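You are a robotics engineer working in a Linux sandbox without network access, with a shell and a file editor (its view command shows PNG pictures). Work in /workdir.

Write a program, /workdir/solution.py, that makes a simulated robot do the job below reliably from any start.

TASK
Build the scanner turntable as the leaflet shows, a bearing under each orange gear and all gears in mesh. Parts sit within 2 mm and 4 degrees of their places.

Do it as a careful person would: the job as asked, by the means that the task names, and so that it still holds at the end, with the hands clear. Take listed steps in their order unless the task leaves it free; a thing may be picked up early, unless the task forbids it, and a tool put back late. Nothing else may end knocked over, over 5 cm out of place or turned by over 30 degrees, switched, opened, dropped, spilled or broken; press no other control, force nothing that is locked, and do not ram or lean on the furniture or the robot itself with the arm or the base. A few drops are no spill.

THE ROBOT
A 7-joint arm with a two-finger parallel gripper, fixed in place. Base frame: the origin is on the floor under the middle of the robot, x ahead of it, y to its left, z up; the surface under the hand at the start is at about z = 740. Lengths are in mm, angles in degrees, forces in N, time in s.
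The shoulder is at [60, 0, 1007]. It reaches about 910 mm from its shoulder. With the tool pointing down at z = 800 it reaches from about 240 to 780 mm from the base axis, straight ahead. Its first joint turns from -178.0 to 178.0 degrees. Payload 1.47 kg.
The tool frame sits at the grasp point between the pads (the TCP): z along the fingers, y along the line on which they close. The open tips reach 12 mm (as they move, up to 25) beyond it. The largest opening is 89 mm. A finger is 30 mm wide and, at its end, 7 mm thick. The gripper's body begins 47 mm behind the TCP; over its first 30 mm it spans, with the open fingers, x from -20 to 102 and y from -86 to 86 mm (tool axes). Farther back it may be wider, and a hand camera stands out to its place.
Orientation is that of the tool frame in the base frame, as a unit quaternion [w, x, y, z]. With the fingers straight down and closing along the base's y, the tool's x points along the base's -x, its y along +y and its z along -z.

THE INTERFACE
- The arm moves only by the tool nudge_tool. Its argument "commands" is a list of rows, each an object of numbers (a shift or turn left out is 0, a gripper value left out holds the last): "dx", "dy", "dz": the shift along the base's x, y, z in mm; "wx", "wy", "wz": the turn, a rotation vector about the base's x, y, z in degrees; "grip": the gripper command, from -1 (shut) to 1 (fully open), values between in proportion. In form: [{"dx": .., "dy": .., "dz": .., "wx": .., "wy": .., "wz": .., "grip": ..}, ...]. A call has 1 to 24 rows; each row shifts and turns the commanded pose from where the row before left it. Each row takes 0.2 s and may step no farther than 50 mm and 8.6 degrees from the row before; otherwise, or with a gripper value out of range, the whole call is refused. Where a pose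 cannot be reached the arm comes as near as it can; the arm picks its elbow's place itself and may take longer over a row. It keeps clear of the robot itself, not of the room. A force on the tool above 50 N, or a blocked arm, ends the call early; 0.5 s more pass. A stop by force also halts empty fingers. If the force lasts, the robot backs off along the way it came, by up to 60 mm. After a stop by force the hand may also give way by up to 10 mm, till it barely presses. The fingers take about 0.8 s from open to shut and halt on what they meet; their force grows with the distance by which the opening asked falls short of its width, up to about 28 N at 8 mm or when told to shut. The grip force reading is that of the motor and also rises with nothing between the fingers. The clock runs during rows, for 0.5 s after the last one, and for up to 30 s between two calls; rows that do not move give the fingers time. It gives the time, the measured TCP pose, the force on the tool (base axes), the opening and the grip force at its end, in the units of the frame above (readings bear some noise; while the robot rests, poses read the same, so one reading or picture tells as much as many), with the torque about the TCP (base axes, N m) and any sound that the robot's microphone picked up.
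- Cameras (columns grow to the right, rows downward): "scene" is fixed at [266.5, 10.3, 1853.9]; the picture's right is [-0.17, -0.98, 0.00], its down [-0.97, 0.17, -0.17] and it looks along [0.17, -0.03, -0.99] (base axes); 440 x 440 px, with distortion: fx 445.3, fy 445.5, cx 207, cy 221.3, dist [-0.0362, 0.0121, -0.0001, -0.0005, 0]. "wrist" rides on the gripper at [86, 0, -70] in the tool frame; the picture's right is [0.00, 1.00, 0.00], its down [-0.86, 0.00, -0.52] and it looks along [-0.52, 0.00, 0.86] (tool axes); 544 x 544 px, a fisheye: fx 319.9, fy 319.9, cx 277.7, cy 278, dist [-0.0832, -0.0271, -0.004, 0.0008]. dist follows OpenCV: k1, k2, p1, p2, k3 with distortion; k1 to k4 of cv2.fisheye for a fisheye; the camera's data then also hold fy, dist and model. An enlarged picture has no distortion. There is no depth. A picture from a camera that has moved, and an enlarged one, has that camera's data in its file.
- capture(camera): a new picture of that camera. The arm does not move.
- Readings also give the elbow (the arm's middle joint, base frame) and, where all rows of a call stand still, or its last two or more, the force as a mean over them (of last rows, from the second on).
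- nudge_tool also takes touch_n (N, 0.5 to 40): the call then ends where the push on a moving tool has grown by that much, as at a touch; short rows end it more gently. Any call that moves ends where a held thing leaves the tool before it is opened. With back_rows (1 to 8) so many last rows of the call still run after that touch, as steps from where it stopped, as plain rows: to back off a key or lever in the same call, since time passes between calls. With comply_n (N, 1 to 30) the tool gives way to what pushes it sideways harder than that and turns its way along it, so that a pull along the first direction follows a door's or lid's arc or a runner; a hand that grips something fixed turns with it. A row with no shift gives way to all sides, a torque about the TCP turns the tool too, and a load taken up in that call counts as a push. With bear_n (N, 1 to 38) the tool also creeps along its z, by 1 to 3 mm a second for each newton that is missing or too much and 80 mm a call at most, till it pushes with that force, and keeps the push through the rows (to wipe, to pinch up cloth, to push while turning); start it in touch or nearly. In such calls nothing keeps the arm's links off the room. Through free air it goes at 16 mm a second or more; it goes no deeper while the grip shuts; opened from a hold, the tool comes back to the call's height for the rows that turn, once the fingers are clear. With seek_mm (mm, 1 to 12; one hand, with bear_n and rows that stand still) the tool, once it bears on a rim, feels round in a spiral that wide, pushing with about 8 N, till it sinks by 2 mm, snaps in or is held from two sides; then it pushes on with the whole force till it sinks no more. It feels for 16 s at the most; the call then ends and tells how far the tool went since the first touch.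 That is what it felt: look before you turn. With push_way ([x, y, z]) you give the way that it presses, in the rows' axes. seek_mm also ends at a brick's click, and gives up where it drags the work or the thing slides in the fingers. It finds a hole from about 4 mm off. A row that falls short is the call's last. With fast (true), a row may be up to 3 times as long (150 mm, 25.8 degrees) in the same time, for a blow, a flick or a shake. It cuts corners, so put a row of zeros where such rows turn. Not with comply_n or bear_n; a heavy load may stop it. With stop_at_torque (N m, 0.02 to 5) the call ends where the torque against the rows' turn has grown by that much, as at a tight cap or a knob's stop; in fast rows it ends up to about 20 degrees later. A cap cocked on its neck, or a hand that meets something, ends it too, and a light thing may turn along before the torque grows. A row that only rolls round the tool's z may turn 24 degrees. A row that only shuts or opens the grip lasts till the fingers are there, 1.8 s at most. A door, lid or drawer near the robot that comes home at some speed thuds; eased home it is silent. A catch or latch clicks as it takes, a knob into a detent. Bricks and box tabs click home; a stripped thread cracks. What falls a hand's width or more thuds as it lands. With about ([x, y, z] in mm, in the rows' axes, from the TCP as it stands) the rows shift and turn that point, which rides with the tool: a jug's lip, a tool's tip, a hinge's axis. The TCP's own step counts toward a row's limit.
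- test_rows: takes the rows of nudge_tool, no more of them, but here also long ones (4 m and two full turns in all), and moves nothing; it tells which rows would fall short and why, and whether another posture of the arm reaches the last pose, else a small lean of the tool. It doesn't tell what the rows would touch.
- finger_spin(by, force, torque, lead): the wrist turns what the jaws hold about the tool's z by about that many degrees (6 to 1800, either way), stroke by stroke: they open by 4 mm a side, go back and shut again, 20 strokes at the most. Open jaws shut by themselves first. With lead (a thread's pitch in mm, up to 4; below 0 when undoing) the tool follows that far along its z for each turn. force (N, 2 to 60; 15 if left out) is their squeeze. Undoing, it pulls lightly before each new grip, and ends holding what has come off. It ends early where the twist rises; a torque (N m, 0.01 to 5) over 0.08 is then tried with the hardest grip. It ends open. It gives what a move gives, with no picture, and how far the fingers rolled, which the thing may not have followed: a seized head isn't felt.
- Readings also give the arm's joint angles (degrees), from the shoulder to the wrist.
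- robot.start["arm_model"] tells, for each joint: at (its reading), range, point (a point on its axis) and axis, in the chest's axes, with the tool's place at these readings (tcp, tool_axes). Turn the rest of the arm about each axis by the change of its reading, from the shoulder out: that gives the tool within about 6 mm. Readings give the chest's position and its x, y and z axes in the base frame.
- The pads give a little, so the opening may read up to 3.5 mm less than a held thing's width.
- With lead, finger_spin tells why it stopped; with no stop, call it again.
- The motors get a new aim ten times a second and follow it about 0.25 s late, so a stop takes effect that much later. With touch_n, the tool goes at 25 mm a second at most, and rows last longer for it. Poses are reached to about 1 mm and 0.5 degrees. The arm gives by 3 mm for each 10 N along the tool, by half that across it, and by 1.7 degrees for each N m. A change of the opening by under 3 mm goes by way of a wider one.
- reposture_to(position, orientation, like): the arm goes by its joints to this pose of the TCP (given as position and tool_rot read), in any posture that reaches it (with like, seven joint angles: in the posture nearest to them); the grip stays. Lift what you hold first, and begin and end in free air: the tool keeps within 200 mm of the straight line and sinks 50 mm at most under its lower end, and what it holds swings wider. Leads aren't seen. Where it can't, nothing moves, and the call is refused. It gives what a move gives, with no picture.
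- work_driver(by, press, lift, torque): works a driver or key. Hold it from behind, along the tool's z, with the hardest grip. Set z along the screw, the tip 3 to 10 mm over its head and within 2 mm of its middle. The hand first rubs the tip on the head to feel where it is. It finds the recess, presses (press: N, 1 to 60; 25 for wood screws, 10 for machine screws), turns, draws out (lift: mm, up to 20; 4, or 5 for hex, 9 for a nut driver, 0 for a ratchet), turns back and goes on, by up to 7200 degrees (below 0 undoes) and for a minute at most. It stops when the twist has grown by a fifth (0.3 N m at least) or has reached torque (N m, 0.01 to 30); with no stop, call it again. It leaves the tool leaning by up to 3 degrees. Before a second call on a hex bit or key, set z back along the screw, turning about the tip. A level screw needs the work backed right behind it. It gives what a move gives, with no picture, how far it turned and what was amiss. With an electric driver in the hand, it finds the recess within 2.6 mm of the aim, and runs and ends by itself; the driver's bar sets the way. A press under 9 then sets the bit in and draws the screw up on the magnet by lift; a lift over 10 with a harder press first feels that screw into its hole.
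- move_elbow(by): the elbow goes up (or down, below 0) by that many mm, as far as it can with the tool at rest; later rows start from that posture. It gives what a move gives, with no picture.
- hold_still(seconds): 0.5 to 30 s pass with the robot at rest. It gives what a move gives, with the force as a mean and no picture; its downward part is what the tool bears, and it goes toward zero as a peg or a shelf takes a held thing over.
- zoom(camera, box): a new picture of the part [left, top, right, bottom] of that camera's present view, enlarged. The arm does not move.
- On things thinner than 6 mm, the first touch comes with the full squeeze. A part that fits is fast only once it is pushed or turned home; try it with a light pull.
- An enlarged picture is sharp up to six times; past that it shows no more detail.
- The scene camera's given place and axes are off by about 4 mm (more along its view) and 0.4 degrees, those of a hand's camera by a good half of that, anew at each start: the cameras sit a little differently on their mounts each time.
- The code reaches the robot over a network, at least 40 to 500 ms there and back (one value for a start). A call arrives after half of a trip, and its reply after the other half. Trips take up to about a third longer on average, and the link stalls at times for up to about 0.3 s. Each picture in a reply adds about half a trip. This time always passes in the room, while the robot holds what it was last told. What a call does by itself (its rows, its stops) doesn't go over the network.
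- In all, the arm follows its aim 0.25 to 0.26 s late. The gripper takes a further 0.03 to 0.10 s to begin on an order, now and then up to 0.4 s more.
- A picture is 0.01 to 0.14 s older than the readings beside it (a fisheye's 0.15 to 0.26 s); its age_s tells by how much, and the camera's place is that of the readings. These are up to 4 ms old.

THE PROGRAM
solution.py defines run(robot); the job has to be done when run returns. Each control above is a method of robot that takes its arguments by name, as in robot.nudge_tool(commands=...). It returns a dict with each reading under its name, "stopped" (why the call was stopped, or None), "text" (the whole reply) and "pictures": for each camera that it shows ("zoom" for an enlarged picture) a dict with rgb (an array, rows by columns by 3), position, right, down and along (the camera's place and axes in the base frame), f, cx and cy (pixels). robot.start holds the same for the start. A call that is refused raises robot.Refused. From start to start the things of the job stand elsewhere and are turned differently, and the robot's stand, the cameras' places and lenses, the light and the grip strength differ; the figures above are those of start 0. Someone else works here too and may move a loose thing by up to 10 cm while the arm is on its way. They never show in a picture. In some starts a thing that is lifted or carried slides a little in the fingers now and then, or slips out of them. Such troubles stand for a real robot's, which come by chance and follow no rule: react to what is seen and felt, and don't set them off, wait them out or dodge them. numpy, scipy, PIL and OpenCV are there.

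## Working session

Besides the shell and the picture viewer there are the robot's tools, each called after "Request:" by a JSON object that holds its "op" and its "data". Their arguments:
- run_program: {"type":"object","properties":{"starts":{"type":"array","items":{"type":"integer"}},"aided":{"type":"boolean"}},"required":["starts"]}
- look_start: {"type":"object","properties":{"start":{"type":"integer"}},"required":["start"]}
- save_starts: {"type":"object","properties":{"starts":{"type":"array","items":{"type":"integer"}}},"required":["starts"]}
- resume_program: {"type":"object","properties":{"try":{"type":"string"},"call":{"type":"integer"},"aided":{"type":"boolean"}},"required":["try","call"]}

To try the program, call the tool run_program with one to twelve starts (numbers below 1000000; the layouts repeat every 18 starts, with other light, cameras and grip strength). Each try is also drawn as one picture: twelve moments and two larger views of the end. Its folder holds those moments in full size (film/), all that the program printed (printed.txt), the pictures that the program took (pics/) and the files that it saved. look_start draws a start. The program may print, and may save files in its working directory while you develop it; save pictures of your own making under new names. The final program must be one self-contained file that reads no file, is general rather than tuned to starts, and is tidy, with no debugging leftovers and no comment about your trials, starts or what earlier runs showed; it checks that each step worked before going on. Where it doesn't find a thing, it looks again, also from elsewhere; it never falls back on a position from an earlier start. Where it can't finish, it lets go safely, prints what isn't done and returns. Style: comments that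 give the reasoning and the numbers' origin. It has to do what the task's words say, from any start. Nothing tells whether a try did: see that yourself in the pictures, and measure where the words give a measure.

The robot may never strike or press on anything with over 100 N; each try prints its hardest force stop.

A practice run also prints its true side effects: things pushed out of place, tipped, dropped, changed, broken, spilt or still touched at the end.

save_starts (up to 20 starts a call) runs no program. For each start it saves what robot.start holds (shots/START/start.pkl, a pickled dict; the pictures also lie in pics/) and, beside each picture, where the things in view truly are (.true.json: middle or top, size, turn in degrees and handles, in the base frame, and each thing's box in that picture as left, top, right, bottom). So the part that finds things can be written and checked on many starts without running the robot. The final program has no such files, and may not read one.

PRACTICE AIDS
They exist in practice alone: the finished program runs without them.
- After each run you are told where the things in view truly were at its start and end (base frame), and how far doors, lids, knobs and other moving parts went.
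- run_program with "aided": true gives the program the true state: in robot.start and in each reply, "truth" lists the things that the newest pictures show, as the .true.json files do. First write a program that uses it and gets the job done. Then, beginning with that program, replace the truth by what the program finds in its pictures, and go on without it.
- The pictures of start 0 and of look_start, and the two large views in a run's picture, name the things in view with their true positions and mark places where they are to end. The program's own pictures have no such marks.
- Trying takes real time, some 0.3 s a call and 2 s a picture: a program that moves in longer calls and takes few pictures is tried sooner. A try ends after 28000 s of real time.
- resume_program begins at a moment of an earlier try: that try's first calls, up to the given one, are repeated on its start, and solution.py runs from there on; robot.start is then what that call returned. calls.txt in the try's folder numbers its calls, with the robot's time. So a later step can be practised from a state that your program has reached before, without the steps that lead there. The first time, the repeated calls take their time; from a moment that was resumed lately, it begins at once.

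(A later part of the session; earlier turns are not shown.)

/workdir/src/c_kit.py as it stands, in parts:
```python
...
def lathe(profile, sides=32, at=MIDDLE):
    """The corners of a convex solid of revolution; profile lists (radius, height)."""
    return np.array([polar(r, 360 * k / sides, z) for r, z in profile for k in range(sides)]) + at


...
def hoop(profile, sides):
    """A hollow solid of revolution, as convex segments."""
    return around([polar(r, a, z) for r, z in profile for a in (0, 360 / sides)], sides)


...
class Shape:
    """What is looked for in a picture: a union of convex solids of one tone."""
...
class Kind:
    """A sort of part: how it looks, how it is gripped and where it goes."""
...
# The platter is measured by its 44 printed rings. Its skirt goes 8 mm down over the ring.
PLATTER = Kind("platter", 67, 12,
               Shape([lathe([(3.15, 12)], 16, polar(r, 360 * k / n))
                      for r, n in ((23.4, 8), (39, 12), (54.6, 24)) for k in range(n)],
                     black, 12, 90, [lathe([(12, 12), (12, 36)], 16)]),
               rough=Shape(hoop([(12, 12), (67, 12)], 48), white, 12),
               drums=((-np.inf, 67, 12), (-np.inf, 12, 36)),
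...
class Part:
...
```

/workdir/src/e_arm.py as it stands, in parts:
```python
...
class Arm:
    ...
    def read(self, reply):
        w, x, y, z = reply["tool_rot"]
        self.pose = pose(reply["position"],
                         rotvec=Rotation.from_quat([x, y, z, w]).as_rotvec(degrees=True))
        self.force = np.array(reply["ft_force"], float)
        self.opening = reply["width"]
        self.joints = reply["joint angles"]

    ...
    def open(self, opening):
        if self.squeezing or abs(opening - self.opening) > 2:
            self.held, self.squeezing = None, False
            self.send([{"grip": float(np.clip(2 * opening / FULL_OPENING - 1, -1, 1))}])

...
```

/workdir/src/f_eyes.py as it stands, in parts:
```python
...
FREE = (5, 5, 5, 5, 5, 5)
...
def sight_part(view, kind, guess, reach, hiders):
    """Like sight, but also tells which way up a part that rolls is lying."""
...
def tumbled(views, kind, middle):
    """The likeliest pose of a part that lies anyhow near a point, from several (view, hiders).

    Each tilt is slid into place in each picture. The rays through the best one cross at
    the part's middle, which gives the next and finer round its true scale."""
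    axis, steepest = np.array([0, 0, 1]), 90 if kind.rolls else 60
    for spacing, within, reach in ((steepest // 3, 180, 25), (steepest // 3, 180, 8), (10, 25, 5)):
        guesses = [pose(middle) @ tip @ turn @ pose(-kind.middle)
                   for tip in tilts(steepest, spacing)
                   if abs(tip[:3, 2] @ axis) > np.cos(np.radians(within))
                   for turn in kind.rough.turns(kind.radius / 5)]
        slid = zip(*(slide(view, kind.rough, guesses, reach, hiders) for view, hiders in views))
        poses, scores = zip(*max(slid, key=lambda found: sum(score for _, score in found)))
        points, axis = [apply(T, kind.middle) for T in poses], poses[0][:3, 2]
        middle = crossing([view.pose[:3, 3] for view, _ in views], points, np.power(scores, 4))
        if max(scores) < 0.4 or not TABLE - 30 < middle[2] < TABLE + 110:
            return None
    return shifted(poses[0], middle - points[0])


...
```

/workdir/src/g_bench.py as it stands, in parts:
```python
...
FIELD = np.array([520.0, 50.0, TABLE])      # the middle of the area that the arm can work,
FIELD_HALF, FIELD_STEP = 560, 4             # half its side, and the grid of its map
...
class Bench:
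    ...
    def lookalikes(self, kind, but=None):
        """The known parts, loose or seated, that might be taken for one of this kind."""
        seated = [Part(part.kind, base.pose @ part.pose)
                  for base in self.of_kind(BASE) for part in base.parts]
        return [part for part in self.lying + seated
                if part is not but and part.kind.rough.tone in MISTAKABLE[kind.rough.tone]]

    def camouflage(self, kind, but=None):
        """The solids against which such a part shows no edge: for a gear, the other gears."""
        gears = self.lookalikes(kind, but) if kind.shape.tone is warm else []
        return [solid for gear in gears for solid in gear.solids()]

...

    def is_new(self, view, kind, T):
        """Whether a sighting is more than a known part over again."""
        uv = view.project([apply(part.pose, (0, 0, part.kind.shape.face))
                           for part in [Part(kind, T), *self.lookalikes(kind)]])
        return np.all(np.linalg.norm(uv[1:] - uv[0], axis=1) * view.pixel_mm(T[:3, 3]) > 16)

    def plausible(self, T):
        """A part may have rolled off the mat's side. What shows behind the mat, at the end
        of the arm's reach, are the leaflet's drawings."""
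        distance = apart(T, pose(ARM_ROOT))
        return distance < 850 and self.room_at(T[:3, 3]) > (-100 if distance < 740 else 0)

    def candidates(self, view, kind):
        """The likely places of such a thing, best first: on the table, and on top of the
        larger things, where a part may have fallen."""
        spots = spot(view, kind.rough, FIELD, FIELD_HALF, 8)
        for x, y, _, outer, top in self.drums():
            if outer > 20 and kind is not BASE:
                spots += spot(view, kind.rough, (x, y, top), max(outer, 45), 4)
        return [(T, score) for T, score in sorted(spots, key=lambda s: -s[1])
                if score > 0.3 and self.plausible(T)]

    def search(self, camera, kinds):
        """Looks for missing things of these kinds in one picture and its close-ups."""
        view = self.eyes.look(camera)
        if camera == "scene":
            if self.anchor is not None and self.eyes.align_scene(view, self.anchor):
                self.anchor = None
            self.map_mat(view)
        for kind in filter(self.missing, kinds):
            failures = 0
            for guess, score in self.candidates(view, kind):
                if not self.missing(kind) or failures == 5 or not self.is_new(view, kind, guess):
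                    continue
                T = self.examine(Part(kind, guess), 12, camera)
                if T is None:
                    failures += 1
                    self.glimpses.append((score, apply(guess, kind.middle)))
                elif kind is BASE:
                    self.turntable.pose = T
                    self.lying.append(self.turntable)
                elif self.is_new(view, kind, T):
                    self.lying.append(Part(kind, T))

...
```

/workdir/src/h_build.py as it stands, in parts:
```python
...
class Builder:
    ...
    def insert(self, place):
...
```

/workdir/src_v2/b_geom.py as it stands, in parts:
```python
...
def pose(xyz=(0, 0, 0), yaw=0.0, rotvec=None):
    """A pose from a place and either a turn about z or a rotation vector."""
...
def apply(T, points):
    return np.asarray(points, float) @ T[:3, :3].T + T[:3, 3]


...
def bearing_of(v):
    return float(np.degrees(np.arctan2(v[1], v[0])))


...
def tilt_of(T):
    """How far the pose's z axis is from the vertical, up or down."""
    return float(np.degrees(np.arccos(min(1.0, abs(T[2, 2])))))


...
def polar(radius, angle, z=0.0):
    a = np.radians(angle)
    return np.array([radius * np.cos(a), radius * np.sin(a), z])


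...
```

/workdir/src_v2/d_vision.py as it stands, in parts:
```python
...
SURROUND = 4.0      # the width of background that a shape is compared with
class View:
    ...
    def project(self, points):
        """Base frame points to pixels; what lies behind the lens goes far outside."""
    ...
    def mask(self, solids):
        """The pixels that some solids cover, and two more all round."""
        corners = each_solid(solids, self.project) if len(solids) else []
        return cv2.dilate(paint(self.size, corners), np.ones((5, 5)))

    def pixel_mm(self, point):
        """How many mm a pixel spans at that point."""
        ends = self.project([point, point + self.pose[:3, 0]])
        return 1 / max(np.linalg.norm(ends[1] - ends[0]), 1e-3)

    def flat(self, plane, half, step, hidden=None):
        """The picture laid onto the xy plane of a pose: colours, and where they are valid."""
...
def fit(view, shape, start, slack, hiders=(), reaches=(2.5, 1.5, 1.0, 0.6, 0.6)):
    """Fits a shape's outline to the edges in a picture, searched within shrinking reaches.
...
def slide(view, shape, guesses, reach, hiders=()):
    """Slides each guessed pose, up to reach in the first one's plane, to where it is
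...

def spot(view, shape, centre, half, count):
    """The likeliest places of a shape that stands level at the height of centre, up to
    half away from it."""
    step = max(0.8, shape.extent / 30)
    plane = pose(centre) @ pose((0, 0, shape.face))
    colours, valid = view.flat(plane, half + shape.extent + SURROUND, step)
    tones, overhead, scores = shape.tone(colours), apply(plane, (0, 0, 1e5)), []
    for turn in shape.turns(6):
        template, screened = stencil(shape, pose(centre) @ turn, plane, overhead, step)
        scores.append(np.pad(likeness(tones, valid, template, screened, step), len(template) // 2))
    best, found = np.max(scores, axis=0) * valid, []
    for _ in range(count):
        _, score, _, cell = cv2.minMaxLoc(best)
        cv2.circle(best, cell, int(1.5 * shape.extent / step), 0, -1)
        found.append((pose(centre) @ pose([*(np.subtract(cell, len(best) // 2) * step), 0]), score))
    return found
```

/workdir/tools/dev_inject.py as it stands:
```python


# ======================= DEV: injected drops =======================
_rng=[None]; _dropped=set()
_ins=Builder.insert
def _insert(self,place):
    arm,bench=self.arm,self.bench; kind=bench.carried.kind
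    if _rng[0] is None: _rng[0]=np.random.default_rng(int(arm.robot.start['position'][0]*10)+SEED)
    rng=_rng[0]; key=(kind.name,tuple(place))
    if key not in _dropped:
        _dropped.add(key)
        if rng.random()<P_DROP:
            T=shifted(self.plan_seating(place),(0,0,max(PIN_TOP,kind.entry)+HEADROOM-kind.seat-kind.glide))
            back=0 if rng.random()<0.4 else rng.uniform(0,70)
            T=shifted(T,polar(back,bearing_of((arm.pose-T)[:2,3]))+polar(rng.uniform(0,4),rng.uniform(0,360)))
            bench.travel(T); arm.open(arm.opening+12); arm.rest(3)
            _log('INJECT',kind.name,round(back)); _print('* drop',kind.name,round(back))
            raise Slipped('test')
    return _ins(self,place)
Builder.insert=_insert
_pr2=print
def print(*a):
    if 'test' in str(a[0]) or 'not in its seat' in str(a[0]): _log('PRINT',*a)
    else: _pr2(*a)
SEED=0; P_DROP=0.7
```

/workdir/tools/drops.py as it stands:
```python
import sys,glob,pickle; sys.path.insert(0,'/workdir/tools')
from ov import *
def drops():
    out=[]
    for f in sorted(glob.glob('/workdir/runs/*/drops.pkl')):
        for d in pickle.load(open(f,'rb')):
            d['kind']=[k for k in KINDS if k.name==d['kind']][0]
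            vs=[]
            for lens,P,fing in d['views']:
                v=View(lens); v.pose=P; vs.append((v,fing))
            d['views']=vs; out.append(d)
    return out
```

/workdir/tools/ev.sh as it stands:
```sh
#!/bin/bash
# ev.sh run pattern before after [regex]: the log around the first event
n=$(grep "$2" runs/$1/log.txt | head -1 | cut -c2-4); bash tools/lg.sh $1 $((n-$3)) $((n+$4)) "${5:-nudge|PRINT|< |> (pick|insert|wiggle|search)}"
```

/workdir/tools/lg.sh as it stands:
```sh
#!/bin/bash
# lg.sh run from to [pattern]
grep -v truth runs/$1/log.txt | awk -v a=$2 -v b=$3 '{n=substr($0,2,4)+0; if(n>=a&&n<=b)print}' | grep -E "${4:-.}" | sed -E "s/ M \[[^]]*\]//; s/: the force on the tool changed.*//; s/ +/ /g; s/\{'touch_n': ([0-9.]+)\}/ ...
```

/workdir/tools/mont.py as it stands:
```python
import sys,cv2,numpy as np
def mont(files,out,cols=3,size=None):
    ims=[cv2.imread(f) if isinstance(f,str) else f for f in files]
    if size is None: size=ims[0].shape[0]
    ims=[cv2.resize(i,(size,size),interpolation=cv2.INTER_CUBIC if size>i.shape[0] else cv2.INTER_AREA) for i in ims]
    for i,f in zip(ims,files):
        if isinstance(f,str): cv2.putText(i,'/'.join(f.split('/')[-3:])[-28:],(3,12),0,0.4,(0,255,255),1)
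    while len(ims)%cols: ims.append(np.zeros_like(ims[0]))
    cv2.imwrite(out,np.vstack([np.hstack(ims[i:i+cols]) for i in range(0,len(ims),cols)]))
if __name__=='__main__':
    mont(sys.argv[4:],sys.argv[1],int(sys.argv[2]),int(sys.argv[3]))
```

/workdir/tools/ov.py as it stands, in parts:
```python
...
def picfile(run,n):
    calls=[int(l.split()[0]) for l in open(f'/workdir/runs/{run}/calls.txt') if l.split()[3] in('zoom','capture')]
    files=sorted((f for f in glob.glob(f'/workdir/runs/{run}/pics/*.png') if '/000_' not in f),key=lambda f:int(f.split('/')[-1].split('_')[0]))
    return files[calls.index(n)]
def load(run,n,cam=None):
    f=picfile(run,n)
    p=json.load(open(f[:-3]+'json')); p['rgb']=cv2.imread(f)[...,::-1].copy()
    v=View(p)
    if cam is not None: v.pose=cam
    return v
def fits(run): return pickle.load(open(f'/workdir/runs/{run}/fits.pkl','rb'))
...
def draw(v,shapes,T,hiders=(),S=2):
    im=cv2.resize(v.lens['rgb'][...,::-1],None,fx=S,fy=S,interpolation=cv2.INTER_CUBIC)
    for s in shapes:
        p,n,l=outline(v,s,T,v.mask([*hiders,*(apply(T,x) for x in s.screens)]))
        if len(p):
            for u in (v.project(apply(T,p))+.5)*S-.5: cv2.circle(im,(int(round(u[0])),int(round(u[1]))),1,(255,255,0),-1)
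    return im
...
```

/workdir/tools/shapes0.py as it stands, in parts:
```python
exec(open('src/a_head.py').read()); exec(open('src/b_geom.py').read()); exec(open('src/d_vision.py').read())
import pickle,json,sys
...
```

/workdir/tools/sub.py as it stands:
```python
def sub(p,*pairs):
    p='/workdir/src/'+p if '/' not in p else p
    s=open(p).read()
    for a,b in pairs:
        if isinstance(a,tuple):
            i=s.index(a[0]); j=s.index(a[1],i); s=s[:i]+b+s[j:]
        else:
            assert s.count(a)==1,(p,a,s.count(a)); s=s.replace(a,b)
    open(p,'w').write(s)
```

```bash
cd /workdir && bash tools/lg.sh 024_start19 160 173 "PRINT|< (exam|plan)|> (walk|search|over)|planet gear F"; bash tools/lg.sh 024_start22 338 351 "PRINT|< (exam|plan)|> (walk|search|over)|planet gear F"; bash tools/lg.sh 024_start22 374 378 "fit"; bash tools/ev.sh 024_start19 "did not get there" 3 0 "."; bash tools/ev.sh 024_start17 "did not get there" 2 0 "."; bash tools/ev.sh 024_start11 "did not get there" 2 0 "."; grep "truth turntable platter" runs/024_start11/log.txt | tail -1
```

```text
[163 251] PRINT Looking where it fell: test.
[164 252] > overlook 
[166 253] fit 166 planet gear F (584.26,115.86,775.38) y-21.3 t0.9 0.02 #159
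[166 253] fit 166 planet gear F (585.29,115.46,781.01) y-19.0 t0.6 0.02 #160
[166 253] fit 166 planet gear F (586.12,115.78,788.23) y-20.7 t0.2 0.01 #161
[166 253] > overlook 
[168 257] fit 168 planet gear F (584.82,110.21,776.47) y-29.2 t0.3 0.06 #173
[168 257] fit 168 planet gear F (586.86,118.06,781.37) y-21.7 t0.9 0.02 #174
[168 257] fit 168 planet gear F (587.16,118.71,787.96) y-21.2 t0.5 0.03 #175
[168 257] PRINT Trying again: the planet gear is not in its seat.
[168 257] > search wrist 
[170 257] fit 170 planet gear F (775.68,251.28,740.00) y0.0 t0.0 0.00 #176
[170 257] < examine None
[171 257] fit 171 planet gear F (334.83,520.87,738.77) y5.2 t0.7 0.14 #177
[171 257] < examine None
[172 257] fit 172 planet gear F (588.02,122.87,736.54) y6.9 t4.4 0.04 #178
[172 257] < examine None
[173 264] > search scene 
[339 464] PRINT Looking where it fell: test.
[340 465] > overlook 
[342 466] fit 342 planet gear F (608.18,-49.17,777.81) y-41.3 t3.3 0.17 #318
[342 466] fit 342 planet gear F (608.27,-49.02,778.61) y-41.0 t4.2 0.17 #319
[342 466] fit 342 planet gear F (608.27,-49.72,784.02) y-42.6 t3.8 0.14 #320
[342 466] > overlook 
[344 470] fit 344 planet gear F (606.13,-51.43,775.84) y-35.3 t1.3 0.20 #334
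[344 470] fit 344 planet gear F (606.34,-50.89,778.70) y-33.2 t1.3 0.16 #335
[344 470] fit 344 planet gear F (607.36,-50.75,786.35) y-31.1 t5.6 0.14 #336
[344 470] PRINT Trying again: the planet gear is not in its seat.
[344 470] > search wrist 
[346 470] fit 346 planet gear F (607.71,-53.04,778.57) y4.7 t13.8 0.18 #337
[346 470] < examine None
[347 470] fit 347 planet gear F (363.72,455.05,740.56) y2.2 t2.8 0.17 #338
[347 470] < examine None
[348 470] fit 348 planet gear F (591.43,-61.36,745.65) y5.8 t4.2 0.17 #339
[348 470] < examine None
[349 470] fit 349 planet gear F (164.36,319.22,740.48) y-10.1 t4.2 0.16 #340
[349 470] < examine None
[350 470] fit 350 planet gear F (612.43,-52.28,787.67) y6.0 t11.0 0.18 #341
[350 470] < examine None
[351 476] > search scene 
[374 494] fit 374 planet gear F (614.96,-50.88,791.12) y-15.9 t20.7 0.63 #357
[378 501] fit 378 planet gear F (619.09,-73.09,780.82) y-15.6 t14.5 0.18 #358
[321 507] fit 321 planet gear F (673.36,-157.61,743.92) y12.5 t1.0 0.17 #268
[321 507] < examine None
[321 507] > examine planet gear wrist
[322 507] fit 322 planet gear F (682.76,-96.90,750.60) y-5.9 t2.3 0.16 #269
[322 507] < examine None
[322 507] > examine planet gear wrist
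[323 507] fit 323 planet gear F (605.53,-108.88,745.96) y-9.9 t7.5 0.10 #270
[323 507] < examine None
[323 507] > walk_round planet gear 
[324 513] nudge 19 [195.9, -13.7, 900.1] F [-0.8, 0.6, -0.2] w 47.3 j7 91.7 
[324 513] PRINT Trying again: the arm did not get there (out of reach).
[324 513] > search wrist 
[381 523] > walk_round planet gear 
[382 531] nudge 24 [301.1, -44.8, 889.7] F [0.5, -0.5, -0.4] w 19.6 j7 36.2 
[383 534] nudge 15 [187.1, -37.1, 889.5] F [0.1, 0.2, 0.2] w 19.6 j7 87.8 
[383 534] PRINT Trying again: the arm did not get there (out of reach).
[383 534] > search wrist 
[674 1222] fit 674 platter F (266.38,351.56,739.93) y19.6 t0.6 0.00 #475
[674 1222] < examine None
[674 1222] > examine platter wrist
[675 1222] fit 675 platter F (716.02,83.31,739.86) y22.7 t0.4 0.01 #476
[675 1222] < examine None
[675 1222] > walk_round platter 
[676 1228] nudge 14 [186.6, 36.5, 911.3] F [0.6, 0.3, 0.1] w 36.2 j7 74.2 
[676 1228] PRINT Stopped: the arm did not get there (out of reach).
[675  1222]       truth turntable platter [642.0, -113.0, 790.0] -97.0 31
```

```bash
cd /workdir && n=$(grep "INJECT platter" runs/024_start11/log.txt | cut -c2-4); bash tools/lg.sh 024_start11 $n $((n+75)) "> (walk|search)|platter F.* 0\.[1-9]. #"; python3 - <<'EOF'
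import sys; sys.path.insert(0,'/workdir/tools')
from ov import *
import re
def first(run,after):
    return [int(l.split()[0]) for l in open(f'runs/{run}/calls.txt') if l.split()[3]=='zoom' and int(l.split()[0])>after][0]
n=int([l for l in open('runs/024_start11/log.txt') if 'INJECT platter' in l][0][1:4])
ims=[cv2.imread(picfile(r,k)) for r,k in (('024_start19',166),('024_start19',168),('024_start22',342),('024_start22',344),('024_start17',255),('024_start11',first('024_start11',n)))]
mont(ims,'/workdir/view/m.png',3,480)
EOF
```

```text
[292 454] fit 292 platter F (607.02,-4.51,796.05) y-86.9 t3.3 0.13 #346
[292 454] fit 292 platter F (614.45,-8.67,801.45) y-107.0 t3.0 0.15 #347
[294 458] fit 294 platter F (603.81,-11.09,797.04) y-151.8 t1.8 0.18 #348
[294 458] fit 294 platter F (604.49,-11.04,800.19) y-151.6 t2.5 0.15 #349
[294 458] > search wrist 
[299 458] fit 299 platter F (653.81,-133.75,739.87) y-31.3 t2.0 0.13 #353
[301 468] > search scene 
[303 468] fit 303 platter F (663.57,-131.25,740.23) y-41.2 t2.0 0.10 #355
[304 473] > search wrist 
[309 479] > search wrist 
[314 486] > search wrist 
[316 486] fit 316 platter F (640.71,-105.50,748.63) y-3.7 t3.8 0.26 #362
[317 486] fit 317 platter F (843.65,167.75,739.88) y-33.8 t0.9 0.12 #363
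[321 496] > search scene 
[327 503] > search wrist 
[329 503] fit 329 platter F (653.85,-123.25,746.69) y2.4 t3.7 0.13 #371
[330 503] > walk_round platter 
[336 518] > walk_round platter 
[345 540] > walk_round platter 
[352 561] fit 348 platter F (647.90,-83.21,753.14) y9.4 t47.6 0.16 #373
[352 561] fit 350 platter F (644.32,-85.10,758.78) y-11.8 t50.9 0.15 #374
[352 561] fit 352 platter F (650.68,-87.92,754.83) y11.5 t48.8 0.10 #375
[352 561] > walk_round platter 
```

View /workdir/view/m.png

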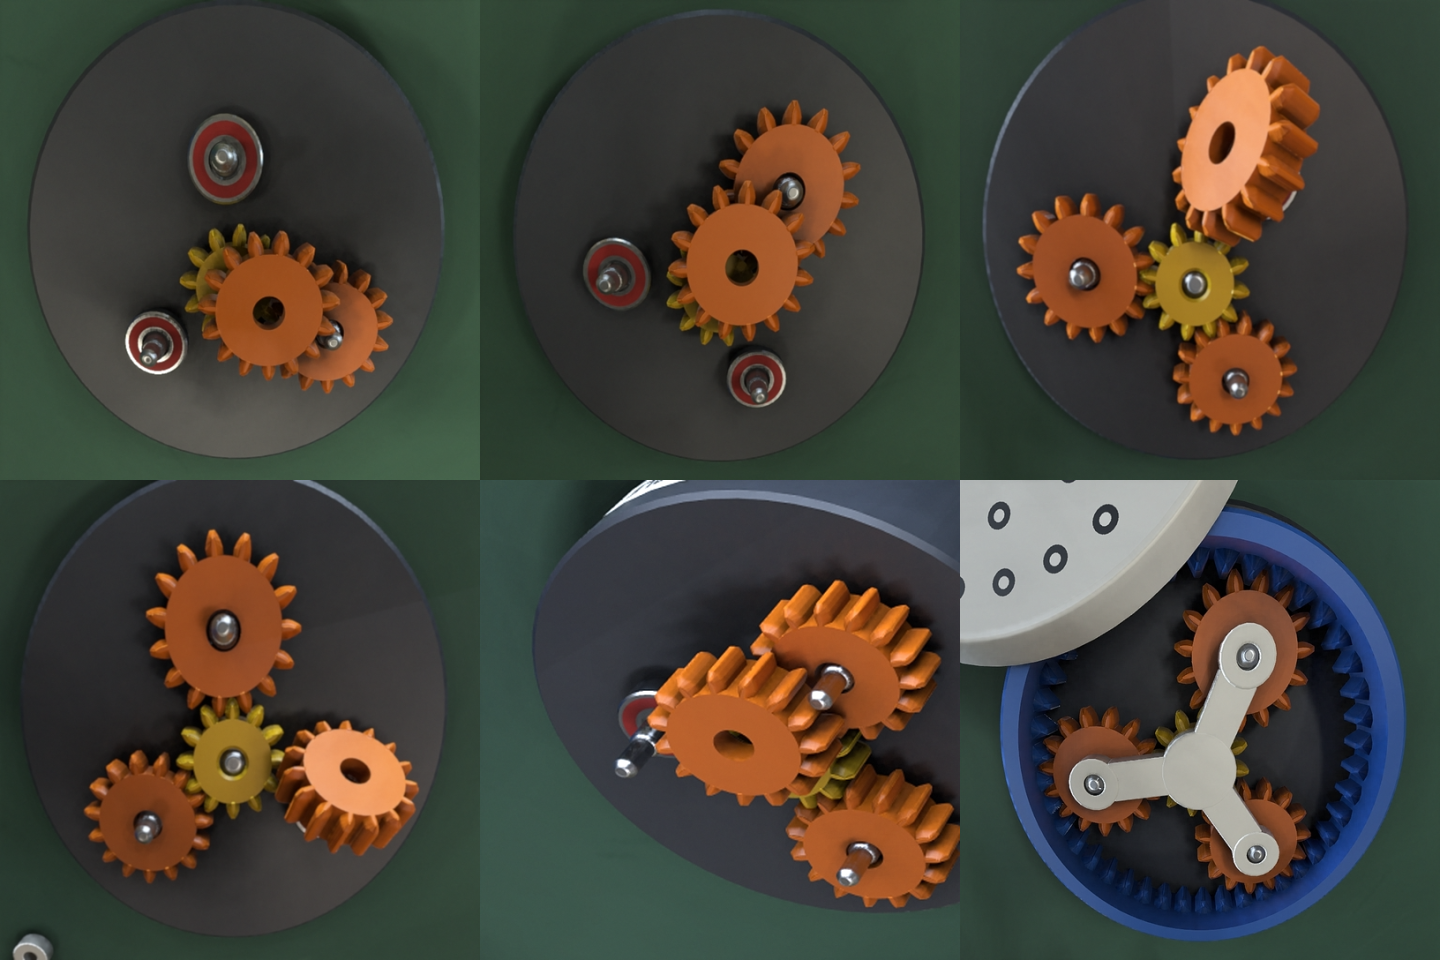

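```bash
cd /workdir && cat > /tmp/p.py <<'EOF'
import sys; sys.path.insert(0,'/workdir/tools')
from sub import sub
sub('d_vision.py',
 ('def spot(view, shape, centre, half, count):','def spot(view, shape, centre, half, count, hidden):'),
 ('view.flat(plane, half + shape.extent + SURROUND, step)','view.flat(plane, half + shape.extent + SURROUND, step, hidden)'),
 ('np.max(scores, axis=0) * valid, []','np.max(scores, axis=0), []'))
sub('g_bench.py',
 (('    def is_new','    def plausible'),'''    def is_new(self, view, kind, T):
        """Whether a sighting is more than a known part over again. Seated parts are known
        to a few pixels, loose ones perhaps only from afar."""
        known = self.lookalikes(kind)
        here, *others = view.project([apply(part.pose, (0, 0, part.kind.shape.face))
                                      for part in [Part(kind, T), *known]])
        loosely = 16 / view.pixel_mm(T[:3, 3])
        return all(np.linalg.norm(uv - here) > (loosely if part in self.lying else 6)
                   for uv, part in zip(others, known))

'''),
 ('return distance < 850 and','return 200 < distance < 850 and'),
 ('''        spots = spot(view, kind.rough, FIELD, FIELD_HALF, 8)
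''','''        hidden = view.mask(self.camouflage(kind))
        spots = spot(view, kind.rough, FIELD, FIELD_HALF, 8, hidden)
'''),
 ('max(outer, 45), 4)','max(outer, 45), 4, hidden)'),
 ('''                if T is None:
                    failures += 1''','''                if T is None or tilt_of(T) > 10:
                    failures += 1'''))
sub('c_kit.py',
 ('''PLATTER = Kind(''','''KNOB = [lathe([(12, 12), (12, 36)], 16)]
PLATTER = Kind('''),
 ('''black, 12, 90, [lathe([(12, 12), (12, 36)], 16)]),''','''black, 12, 90, KNOB),'''),
 ('''rough=Shape(hoop([(12, 12), (67, 12)], 48), white, 12),''','''rough=Shape([lathe([(67, 0), (67, 12)], 48)], white, 12, screens=KNOB),'''))
EOF
python3 /tmp/p.py && cat tools/t_tumble.py | head -50; cat > /tmp/t.py <<'EOF'
import sys; sys.path.insert(0,'/workdir/tools')
from ov import *
def P(T): return 'None' if T is None else f'{T[:3,3].round(1)} tilt {tilt_of(T):.1f} dir {bearing_of(T[:2,2]):.0f}'
run='024_start11'; F=fits(run)
cam={r['n']:r['cam'] for r in F}
views=[(load(run,n,cam[n]),[np.float64(h) for h in [r for r in F if r['n']==n][0]['hiders']]) for n in (348,350,352)]
ims=[]
for mid in ([653,-123,746],[640,-105,750]):
    g=tumbled(views,PLATTER,np.array(mid,float)); print(P(g))
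    for v,h in views:
        T,s=fit(v,PLATTER.rough,g,(10,10,10,10,10,1),h,(10,6,4,2.5,1.5)); print('  ',P(T),round(s,2),P(sight_part(v,PLATTER,T,6,h)),'|',P(sight_part(v,PLATTER,g,6,h)))
        ims.append(draw(v,[PLATTER.rough],g,h))
mont(ims,'/workdir/view/m.png',3,400)
EOF
python3 /tmp/t.py
```

```text
import sys,time; sys.path.insert(0,'tools')
from drops import *
D=drops(); ims=[]
for i,d in enumerate(D):
    if len(sys.argv)>1 and str(i) not in sys.argv[1:]: continue
    k=d['kind']; t=time.time(); g=d['guess'].copy(); g[2]=TABLE+k.height/2+(34 if g[2]>TABLE+25 else 0)
    T=tumbled(d['views'],k,g); t=time.time()-t
    tl=lambda T:round(np.degrees(np.arccos(np.clip(T[2,2],-1,1))))
    c=(0,0,18) if k is PLATTER else k.middle
    if T is None: print(i,k.name,'NONE'); continue
    out=[]
    for v,h in d['views']:
        S=sight_part(v,k,T,4,h)
        out.append('-' if S is None else f"{tl(S)}/{np.linalg.norm(apply(S,c)-d['truth']['centre']):.1f}")
    print(i,k.name,'true',d['truth']['tilt'],'got',tl(T),(apply(T,c)-d['truth']['centre']).round(1),out,f'{t:.0f}s',flush=True)
    if len(sys.argv)>1: ims+=[draw(v,[k.rough],T,h) for v,h in d['views']]
if ims: mont(ims,'view/m.png',6 if len(ims)>9 else 3,300 if len(ims)>9 else 420)
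[ 647.3 -103.6  744.3] tilt 40.0 dir -90
   [ 645.5 -107.3  754.9] tilt 39.7 dir -82 0.45 None | None
   [ 637.7 -101.5  733.6] tilt 26.4 dir -94 0.23 None | None
   [ 650.  -104.5  745.6] tilt 36.2 dir -87 0.39 None | None
[645.6 -96.7 769. ] tilt 40.0 dir -105
   [640.9 -95.9 765. ] tilt 36.2 dir -93 0.34 [ 640.4 -104.6  774.8] tilt 31.3 dir -72 | None
   [642.  -98.8 761.8] tilt 31.9 dir -103 0.36 None | None
   [ 646.8 -105.2  755.2] tilt 33.1 dir -85 0.32 None | None
```

View /workdir/view/m.png

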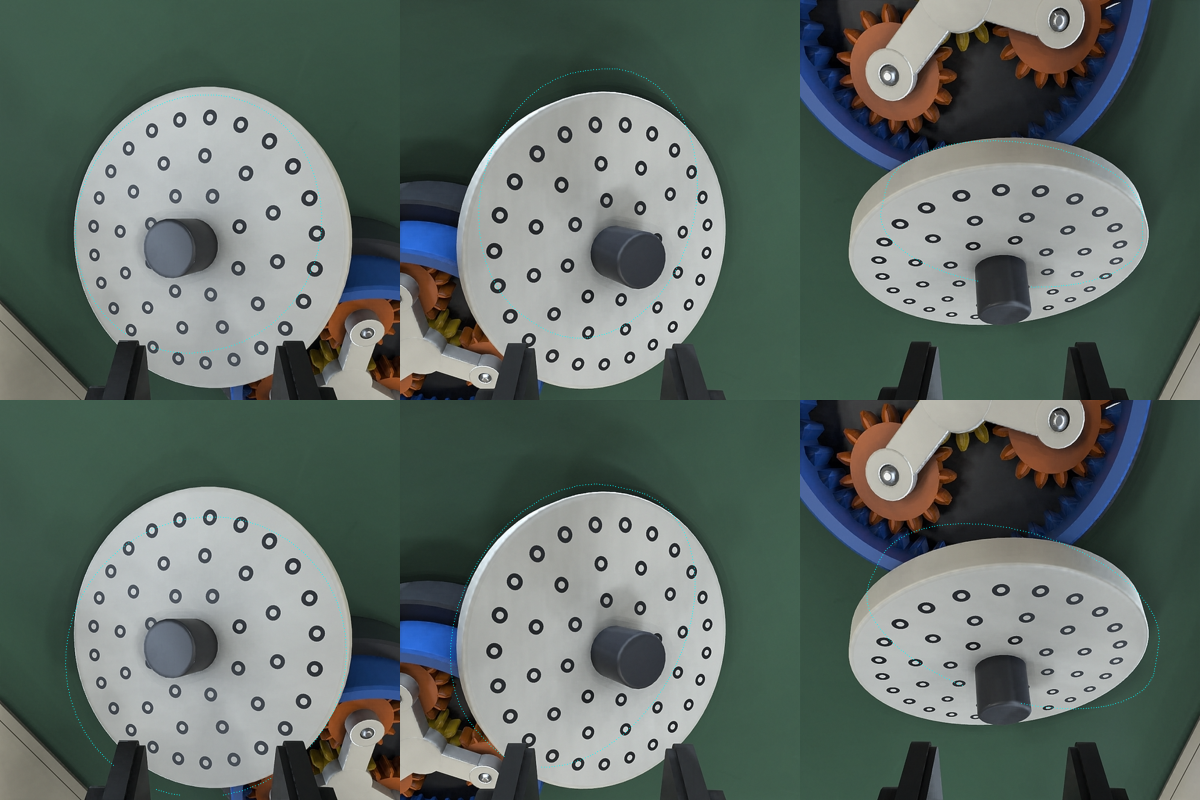

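```bash
cd /workdir && cat > /tmp/p.py <<'EOF'
import sys; sys.path.insert(0,'/workdir/tools')
from sub import sub
sub('f_eyes.py',
 ('''    for spacing, within, reach in ((steepest // 3, 180, 25), (steepest // 3, 180, 8), (10, 25, 5)):
''','''    coarse, near = steepest // 3, kind.radius / 3
    for spacing, within, reach in ((coarse, 180, 25), (coarse, 180, 4 + near), (10, 25, near),
                                   (10, 15, near), (5, 8, near)):
'''))
EOF
python3 /tmp/p.py; time python3 /tmp/t.py; nproc; (for g in "0 1 2 3 4 5 6 7 8 9" "10 11 12 13 14 15 16 17 18" "19 20 21 22 23 24 25 26 27 28" "29 30 31 32 33 34 35 36 37"; do OMP_NUM_THREADS=1 python3 tools/t_tumble.py $g & done; wait) | sort -n
```

```text
[ 641.  -101.9  755.3] tilt 35.0 dir -107
   [ 640.3 -104.3  774.4] tilt 31.2 dir -72 1.0 [ 640.6 -104.4  774.3] tilt 31.2 dir -72 | None
   [642.2 -98.3 756.9] tilt 29.6 dir -112 0.43 None | None
   [ 646.1 -105.   757. ] tilt 33.2 dir -83 0.34 None | None
[ 641.2 -101.8  755.3] tilt 35.0 dir -107
   [ 640.3 -104.3  774.4] tilt 31.2 dir -72 1.0 [ 640.6 -104.4  774.2] tilt 31.2 dir -72 | None
   [642.2 -98.3 756.8] tilt 29.4 dir -113 0.43 None | None
   [ 646.1 -105.   757.2] tilt 33.2 dir -83 0.34 None | None
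2
0 bearing true 180 got 0 [0.9 0.5 1. ] ['0/1.4', '0/1.5', '0/1.3'] 3s
1 planet gear true 180 got 5 [1.5 0.3 0.3] ['180/1.4', '180/1.3', '180/1.7'] 14s
2 bearing true 180 got 0 [0.9 0.6 1.1] ['0/0.9', '0/1.3', '0/1.2'] 3s
3 planet gear true 0 got 0 [1.6 0.4 0.6] ['0/1.7', '0/1.6', '0/1.6'] 15s
4 bearing true 180 got 0 [1.5 0.1 0.9] ['0/1.4', '0/2.0', '0/1.7'] 3s
5 planet gear true 0 got 5 [1.  0.1 0.2] ['0/1.0', '0/1.0', '0/1.6'] 15s
6 keeper true 180 got 0 [0.6 8.8 1. ] ['0/8.8', '0/8.9', '0/9.0'] 78s
7 ring gear true 18 got 20 [0.4 0.  1.1] ['18/1.3', '18/1.0', '18/1.1'] 11s
8 platter true 17 got 15 [1.4 1.2 1. ] ['18/1.3', '17/0.8', '17/0.9'] 8s
9 bearing true 128 got 50 [ 0.5 -0.9  0.5] ['53/0.9', '52/1.0', '52/1.3'] 2s
10 planet gear true 180 got 0 [ 0.3 -0.6  0.5] ['180/0.8', '180/0.5', '180/0.7'] 15s
11 planet gear true 180 got 0 [ 0.7 -1.2  0.2] ['180/1.3', '180/1.4', '180/1.2'] 13s
12 sun gear true 90 got 90 [ 0.  -0.5  0. ] ['90/0.5', '90/0.8', '90/0.7'] 12s
13 bearing true 180 got 0 [ 0.3 -0.3  0.3] ['0/0.5', '0/0.6', '0/0.6'] 3s
14 planet gear true 0 got 5 [ 0.1 -1.4  0.2] ['0/1.5', '0/1.5', '0/1.3'] 14s
15 keeper true 0 got 0 [4.2 6.3 1.1] ['0/7.5', '0/7.9', '0/7.9'] 79s
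16 ring gear true 26 got 25 [ 0.9 -1.2 -0.3] ['26/1.7', '26/1.5', '26/1.4'] 8s
17 platter true 0 got 0 [-0.4 -1.   0.1] ['0/0.8', '0/1.0', '0/1.0'] 8s
18 bearing true 180 got 0 [-0.2  0.7  0.2] ['0/0.8', '0/0.6', '0/0.8'] 2s
19 planet gear true 180 got 0 [0.7 0.8 0.4] ['180/1.0', '180/1.1', '180/1.0'] 15s
20 bearing true 0 got 0 [0.7 0.6 0.5] ['0/1.0', '0/0.9', '0/1.1'] 3s
21 planet gear true 165 got 15 [ 0.5  0.7 -0. ] ['165/0.8', '164/1.0', '165/0.8'] 15s
22 sun gear true 90 got 90 [0.6 0.5 0.4] ['90/1.0', '90/1.4', '90/1.1'] 11s
23 bearing true 180 got 0 [0.1 0.8 0.6] ['0/1.1', '0/1.0', '0/0.9'] 3s
24 planet gear true 0 got 0 [ 0.3  0.7 -0.2] ['0/0.8', '0/0.6', '0/0.7'] 14s
25 keeper true 48 got 50 [2.3 7.9 3.6] ['50/8.9', '48/8.7', '48/9.3'] 77s
26 ring gear true 23 got 20 [ 1.2  0.1 -0.2] ['23/1.7', '23/2.2', '22/1.6'] 12s
27 platter true 27 got 25 [0.9 1.1 0.6] ['25/1.2', '25/0.7', '25/1.3'] 7s
28 bearing true 180 got 0 [ 0.6 -1.   0.4] ['0/1.1', '0/1.2', '0/1.6'] 1s
29 planet gear true 180 got 0 [ 0.4 -1.3 -0.4] ['180/1.4', '180/1.3', '180/1.7'] 14s
30 bearing true 180 got 0 [ 0.9 -0.6  0.2] ['0/1.3', '0/1.3', '0/1.1'] 2s
31 planet gear true 180 got 0 [ 0.6 -1.   0.5] ['180/1.3', '180/1.2', '180/1.0'] 15s
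32 sun gear true 128 got 50 [ 0.4 -1.4  0.5] ['52/2.5', '54/2.8', '53/1.6'] 9s
33 bearing true 0 got 0 [ 0.7 -1.4 -0.2] ['0/1.6', '0/1.5', '0/1.4'] 3s
34 planet gear true 0 got 5 [ 0.5 -1.4  0.4] ['0/1.9', '0/1.3', '0/2.0'] 14s
35 keeper true 172 got 10 [-4.2 -7.8  1.9] ['9/9.1', '8/8.7', '10/9.1'] 80s
36 ring gear true 19 got 20 [ 0.5 -1.4 -0.4] ['20/1.6', '19/1.6', '19/1.5'] 11s
37 platter true 12 got 10 [ 1.  -0.2  1. ] ['12/1.4', '12/1.1', '12/1.1'] 8s
real	0m15.713s
user	0m18.703s
sys	0m0.215s
```

```bash
cd /workdir && cat > /tmp/t2.py <<'EOF'
exec(open('/tmp/t.py').read().split('ims=[]')[0])
g=pose((641,-102,755),rotvec=polar(35,-17))
T,s=fit(views[0][0],PLATTER.rough,g,(10,10,10,10,10,1),views[0][1],(10,10,6,4,2.5,1.5)); print(P(T),s)
for v,h in views:
    print(P(fit(v,PLATTER.rough,T,FREE,h)[0]), [(P(a),round(b,2)) for a,b in slide(v,PLATTER.rough,[T],22,h)], [(P(a),round(b,2)) for a,b in slide(v,PLATTER.rough,[g],22,h)])
EOF
python3 /tmp/t2.py
```

```text
[ 640.3 -104.3  774.4] tilt 31.1 dir -72 0.9965813885424926
[ 640.3 -104.3  774.4] tilt 31.1 dir -72 [('[ 640.3 -104.3  774.4] tilt 31.1 dir -72', 0.83)] [('[ 638.9 -104.4  753. ] tilt 35.0 dir -107', 0.51)]
[ 640.5 -104.2  774.5] tilt 31.4 dir -72 [('[ 640.3 -104.3  774.4] tilt 31.1 dir -72', 0.75)] [('[642.9 -97.1 758.7] tilt 35.0 dir -107', 0.38)]
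[ 640.3 -104.3  774.5] tilt 31.4 dir -72 [('[ 640.3 -104.3  774.4] tilt 31.1 dir -72', 0.8)] [('[ 650.6 -103.1  756.2] tilt 35.0 dir -107', 0.4)]
```

```bash
cd /workdir && cat > /tmp/p.py <<'EOF'
import sys; sys.path.insert(0,'/workdir/tools')
from sub import sub
sub('f_eyes.py',
 (('    coarse, near = steepest','                   for tip in tilts'),
 '''    coarse, near = steepest // 3, kind.radius / 3
    rise = kind.radius      # at first it is taken to lean on its rim, which raises its middle
    for spacing, within, reach in ((coarse, 180, 25), (coarse, 180, 4 + near),
                                   (10, 25, near), (5, 8, near)):
        guesses = [pose(middle + (0, 0, rise * np.hypot(*tip[:2, 2]))) @ tip @ turn @ pose(-kind.middle)
'''),
 ('''        points, axis = [apply(T, kind.middle) for T in poses], poses[0][:3, 2]
''','''        points, axis, rise = [apply(T, kind.middle) for T in poses], poses[0][:3, 2], 0
'''))
EOF
python3 /tmp/p.py; python3 /tmp/t.py; (for g in "0 1 7 8 9 12 16 17 21 22" "25 26 27 28 29 32 36 37"; do OMP_NUM_THREADS=1 python3 tools/t_tumble.py $g & done; wait) | sort -n; bash tools/build.sh tools/dev_log.py tools/dev_inject.py
```

```text
[ 640.3 -104.6  774.9] tilt 30.0 dir -70
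   [ 640.3 -104.3  774.5] tilt 31.1 dir -72 1.0 [ 640.6 -104.5  774.3] tilt 31.1 dir -72 | [ 640.3 -104.9  774.7] tilt 30.0 dir -70
   [ 640.5 -104.2  774.5] tilt 31.4 dir -72 1.0 [ 640.3 -104.4  774.4] tilt 31.4 dir -72 | [ 640.2 -105.   774.6] tilt 30.0 dir -70
   [ 640.3 -104.4  774.4] tilt 31.4 dir -72 1.0 [ 640.4 -104.7  774.2] tilt 31.4 dir -72 | [ 640.  -105.6  774.3] tilt 30.0 dir -70
[ 640.4 -102.6  767.2] tilt 30.0 dir -90
   [ 640.3 -104.3  774.4] tilt 31.1 dir -72 1.0 [ 640.6 -104.4  774.3] tilt 31.1 dir -72 | [ 640.4 -104.6  774.8] tilt 31.3 dir -72
   [ 640.9 -101.2  767.8] tilt 30.3 dir -91 0.46 [ 640.4 -104.5  774.6] tilt 31.4 dir -72 | [ 640.4 -104.5  774.6] tilt 31.4 dir -72
   [ 640.3 -104.4  774.4] tilt 31.4 dir -72 0.97 [ 640.4 -104.7  774.2] tilt 31.4 dir -72 | None
0 bearing true 180 got 0 [0.9 0.5 1. ] ['0/1.4', '0/1.5', '0/1.3'] 1s
1 planet gear true 180 got 5 [1.3 0.1 0.2] ['180/1.4', '180/1.3', '180/1.7'] 7s
7 ring gear true 18 got 20 [ 0.4 -0.3  0.8] ['18/1.3', '18/1.0', '18/1.1'] 7s
8 platter true 17 got 15 [1.5 1.  1.3] ['18/1.3', '17/0.8', '17/0.9'] 6s
9 bearing true 128 got 50 [ 0.5 -0.9  0.5] ['53/0.8', '52/1.0', '52/1.3'] 1s
12 sun gear true 90 got 90 [-0.  -0.6 -0.1] ['90/0.5', '90/1.1', '90/0.7'] 7s
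16 ring gear true 26 got 25 [ 0.7 -0.9  1.1] ['26/1.7', '26/1.4', '26/1.4'] 7s
17 platter true 0 got 0 [-0.4 -1.   0.1] ['0/0.8', '0/1.0', '0/1.0'] 5s
21 planet gear true 165 got 15 [ 0.5  0.7 -0.3] ['165/1.0', '164/1.0', '165/0.8'] 7s
22 sun gear true 90 got 90 [0.6 0.5 0.3] ['90/0.9', '90/1.8', '90/1.2'] 7s
25 keeper true 48 got 50 [2.2 8.1 3.2] ['50/9.0', '48/8.7', '48/9.3'] 35s
26 ring gear true 23 got 20 [ 1.3  0.3 -0.4] ['23/1.7', '23/2.2', '22/1.6'] 7s
27 platter true 27 got 25 [ 1.3  1.5 -0.2] ['25/1.5', '25/1.0', '25/1.3'] 7s
28 bearing true 180 got 0 [ 0.6 -1.   0.5] ['0/1.2', '0/1.3', '0/1.6'] 1s
29 planet gear true 180 got 0 [ 0.7 -1.3 -0.1] ['180/1.5', '180/1.3', '180/1.6'] 7s
32 sun gear true 128 got 50 [ 0.4 -1.3  0.5] ['52/2.5', '54/2.9', '53/1.6'] 7s
36 ring gear true 19 got 20 [ 0.6 -1.8 -0.9] ['20/1.7', '19/1.6', '19/1.5'] 8s
37 platter true 12 got 15 [-0.6 -0.8 -0.1] ['12/1.4', '12/1.1', '12/1.1'] 6s
```

Request:
{"op": "run_program", "data": {"starts": [17,11,19,22], "aided": true}}

```text
start 17: the program ran to its end; ended at 218 s after 150 calls; force stops 0; side effects: none; picture: runs/025_start17/film.png
truly, at the start (base frame, mm): turntable base middle [491.0, 98.0, 770.0], turned 91.0 degrees; ball bearing middle [391.0, 46.0, 743.0], turned -173.0 degrees; planet gear middle [479.0, -204.0, 747.0], turned 36.0 degrees; ball bearing middle [387.0, 141.0, 743.0], turned 47.0 degrees; planet gear middle [494.0, -32.0, 747.0], turned 72.0 degrees; ball bearing middle [690.0, 3.0, 743.0], turned 103.0 degrees; planet gear middle [457.0, -107.0, 747.0], turned -161.0 degrees; sun gear middle [612.0, 87.0, 747.0], turned 91.0 degrees; ring gear middle [582.0, 264.0, 755.0], turned -177.0 degrees; gear keeper middle [421.0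, 312.0, 744.0], turned 15.0 degrees; turntable platter middle [663.0, -125.0, 758.0], turned 25.0 degrees; stepper driver middle [516.0, -369.0, 756.0], turned -93.0 degrees; stepper driver middle [564.0, -370.0, 756.0], turned -86.0 degrees; stepper driver middle [518.0, -428.0, 756.0], turned -96.0 degrees; antistatic pad middle [540.0, -400.0, 742.0], turned -90.0 degrees; stepper driver middle [563.0, -430.0, 756.0], turned -83.0 degrees
truly, at the end (base frame, mm): turntable base middle [491.0, 93.0, 770.0], turned 91.0 degrees; ball bearing middle [457.0, 93.0, 779.0], turned -170.0 degrees; planet gear middle [479.0, -204.0, 747.0], turned 36.0 degrees; ball bearing middle [472.0, 104.0, 782.0], turned 3.0 degrees; planet gear middle [494.0, -32.0, 747.0], turned 72.0 degrees; ball bearing middle [690.0, 3.0, 743.0], turned 103.0 degrees; planet gear middle [457.0, -107.0, 747.0], turned -161.0 degrees; sun gear middle [612.0, 87.0, 747.0], turned 91.0 degrees; ring gear middle [582.0, 264.0, 755.0], turned -177.0 degrees; gear keeper middle [421.0, 312.0, 744.0], turned 15.0 degrees; turntable platter middle [663.0, -125.0, 758.0], turned 25.0 degrees; leaflet middle [865.0, 58.0, 873.0], turned -90.0 degrees
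* drop bearing 34
* drop bearing 41
Trying again: the fingers closed to 7 mm, not on the bearing.
Trying again: the hand met something beside the bearing.
Trying again: the hand met something beside the bearing.
Trying again: the hand met something beside the bearing.
Stopped: the hand met something beside the bearing.
Not done: bearing, bearing, sun gear, planet gear, planet gear, planet gear, ring gear, keeper, platter.
calls 150 t 217.8 cpu 13

start 11: the program ran to its end; ended at 468 s after 304 calls; force stops 0; side effects: none; picture: runs/025_start11/film.png
truly, at the start (base frame, mm): turntable base middle [609.0, -9.0, 770.0], turned -94.0 degrees; ball bearing middle [741.0, -34.0, 743.0], turned -98.0 degrees; planet gear middle [476.0, 80.0, 747.0], turned -53.0 degrees; ball bearing middle [492.0, -177.0, 743.0], turned 121.0 degrees; planet gear middle [478.0, -51.0, 747.0], turned -71.0 degrees; ball bearing middle [438.0, -147.0, 743.0], turned 52.0 degrees; planet gear middle [388.0, -46.0, 747.0], turned 28.0 degrees; sun gear middle [568.0, 203.0, 747.0], turned -127.0 degrees; ring gear middle [581.0, 337.0, 755.0], turned 118.0 degrees; gear keeper middle [658.0, 132.0, 744.0], turned -111.0 degrees; turntable platter middle [658.0, -185.0, 758.0], turned 20.0 degrees; stepper driver middle [516.0, -419.0, 756.0], turned -93.0 degrees; stepper driver middle [564.0, -420.0, 756.0], turned -86.0 degrees; antistatic pad middle [540.0, -450.0, 742.0], turned -90.0 degrees; stepper driver middle [518.0, -478.0, 756.0], turned -96.0 degrees; stepper driver middle [563.0, -480.0, 756.0], turned -83.0 degrees
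truly, at the end (base frame, mm): turntable base middle [669.0, 33.0, 770.0], turned -92.0 degrees; planet gear middle [638.0, 41.0, 789.0], turned -66.0 degrees; planet gear middle [651.0, 4.0, 783.0], turned -62.0 degrees; ball bearing middle [653.0, 63.0, 779.0], turned -88.0 degrees; planet gear middle [703.0, 32.0, 783.0], turned -158.0 degrees; sun gear middle [669.0, 32.0, 783.0], turned -105.0 degrees; ring gear middle [581.0, 337.0, 755.0], turned 118.0 degrees; gear keeper middle [658.0, 132.0, 744.0], turned -111.0 degrees; turntable platter middle [658.0, -185.0, 758.0], turned 20.0 degrees; leaflet middle [868.0, -30.0, 873.0], turned -90.0 degrees; magnifying glass middle [820.0, -320.0, 749.0], turned 176.0 degrees
* drop bearing 0
* drop bearing 0
* drop planet gear 0
* drop planet gear 64
Trying again: the planet gear cannot be made out in the fingers.
Trying again: the planet gear is not where it was.
Trying again: the planet gear is not where it was.
Trying again: the planet gear is not where it was.
Trying again: the planet gear is not where it was.
Trying again: the planet gear is not where it was.
Stopped: the planet gear is not where it was.
Not done: planet gear, ring gear, keeper, platter.
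calls 304 t 467.5 cpu 25

start 19: the program ran to its end; ended at 431 s after 313 calls; force stops 0; side effects: none; picture: runs/025_start19/film.png
truly, at the start (base frame, mm): turntable base middle [563.0, 100.0, 770.0], turned 178.0 degrees; ball bearing middle [343.0, 243.0, 743.0], turned 83.0 degrees; planet gear middle [484.0, -52.0, 747.0], turned 164.0 degrees; ball bearing middle [684.0, 18.0, 743.0], turned 130.0 degrees; planet gear middle [370.0, -107.0, 747.0], turned -97.0 degrees; ball bearing middle [410.0, 167.0, 743.0], turned -96.0 degrees; planet gear middle [403.0, -205.0, 747.0], turned -101.0 degrees; sun gear middle [558.0, 250.0, 747.0], turned 100.0 degrees; ring gear middle [590.0, 374.0, 755.0], turned -65.0 degrees; gear keeper middle [697.0, 186.0, 744.0], turned -94.0 degrees; turntable platter middle [656.0, -108.0, 758.0], turned 25.0 degrees; stepper driver middle [516.0, -369.0, 756.0], turned -93.0 degrees; stepper driver middle [564.0, -370.0, 756.0], turned -86.0 degrees; stepper driver middle [518.0, -428.0, 756.0], turned -96.0 degrees; antistatic pad middle [540.0, -400.0, 742.0], turned -90.0 degrees; stepper driver middle [563.0, -430.0, 756.0], turned -83.0 degrees
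truly, at the end (base frame, mm): turntable base middle [563.0, 100.0, 770.0], turned 178.0 degrees; ring gear middle [563.0, 99.0, 789.0], turned -93.0 degrees; turntable platter middle [564.0, 99.0, 814.0], turned -33.0 degrees; leaflet middle [868.0, 67.0, 873.0], turned -91.0 degrees
* drop bearing 1
Trying again: the bearing is not where it was.
* drop bearing 12
* drop planet gear 0
* drop planet gear 41
* drop ring gear 0
* drop platter 0
The turntable is built.
calls 313 t 431.0 cpu 24

start 22: the program ran to its end; ended at 1027 s after 602 calls; force stops 0; side effects: tt sun on the floor; picture: runs/025_start22/film.png
truly, at the start (base frame, mm): turntable base middle [634.0, -22.0, 770.0], turned -107.0 degrees; ball bearing middle [482.0, 234.0, 743.0], turned 70.0 degrees; planet gear middle [477.0, -141.0, 747.0], turned 54.0 degrees; ball bearing middle [521.0, -229.0, 743.0], turned -62.0 degrees; planet gear middle [772.0, -58.0, 747.0], turned 43.0 degrees; ball bearing middle [491.0, -28.0, 743.0], turned 69.0 degrees; planet gear middle [524.0, -307.0, 747.0], turned -14.0 degrees; sun gear middle [585.0, 238.0, 747.0], turned 97.0 degrees; ring gear middle [714.0, 227.0, 755.0], turned 171.0 degrees; gear keeper middle [554.0, 132.0, 744.0], turned 94.0 degrees; turntable platter middle [703.0, -225.0, 758.0], turned 20.0 degrees
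truly, at the end (base frame, mm): turntable base middle [631.0, -19.0, 770.0], turned -107.0 degrees; ball bearing middle [606.0, -42.0, 779.0], turned -76.0 degrees; planet gear middle [477.0, -141.0, 747.0], turned 54.0 degrees; ball bearing middle [623.0, 14.0, 779.0], turned -15.0 degrees; planet gear middle [772.0, -58.0, 747.0], turned 43.0 degrees; ball bearing middle [663.0, -28.0, 779.0], turned 71.0 degrees; planet gear middle [524.0, -307.0, 747.0], turned -14.0 degrees; ring gear middle [714.0, 227.0, 755.0], turned 171.0 degrees; gear keeper middle [554.0, 132.0, 744.0], turned 94.0 degrees; turntable platter middle [703.0, -225.0, 758.0], turned 20.0 degrees; leaflet middle [919.0, 35.0, 873.0], turned -92.0 degrees; magnifying glass middle [870.0, -370.0, 749.0], turned 176.0 degrees
* drop bearing 29
* drop bearing 12
* drop sun gear 0
Trying again: no sun gear is to be seen.
Trying again: no sun gear is to be seen.
Trying again: no sun gear is to be seen.
Trying again: no sun gear is to be seen.
Stopped: no sun gear is to be seen.
Not done: sun gear, planet gear, planet gear, planet gear, ring gear, keeper, platter.
calls 602 t 1027.2 cpu 173
```

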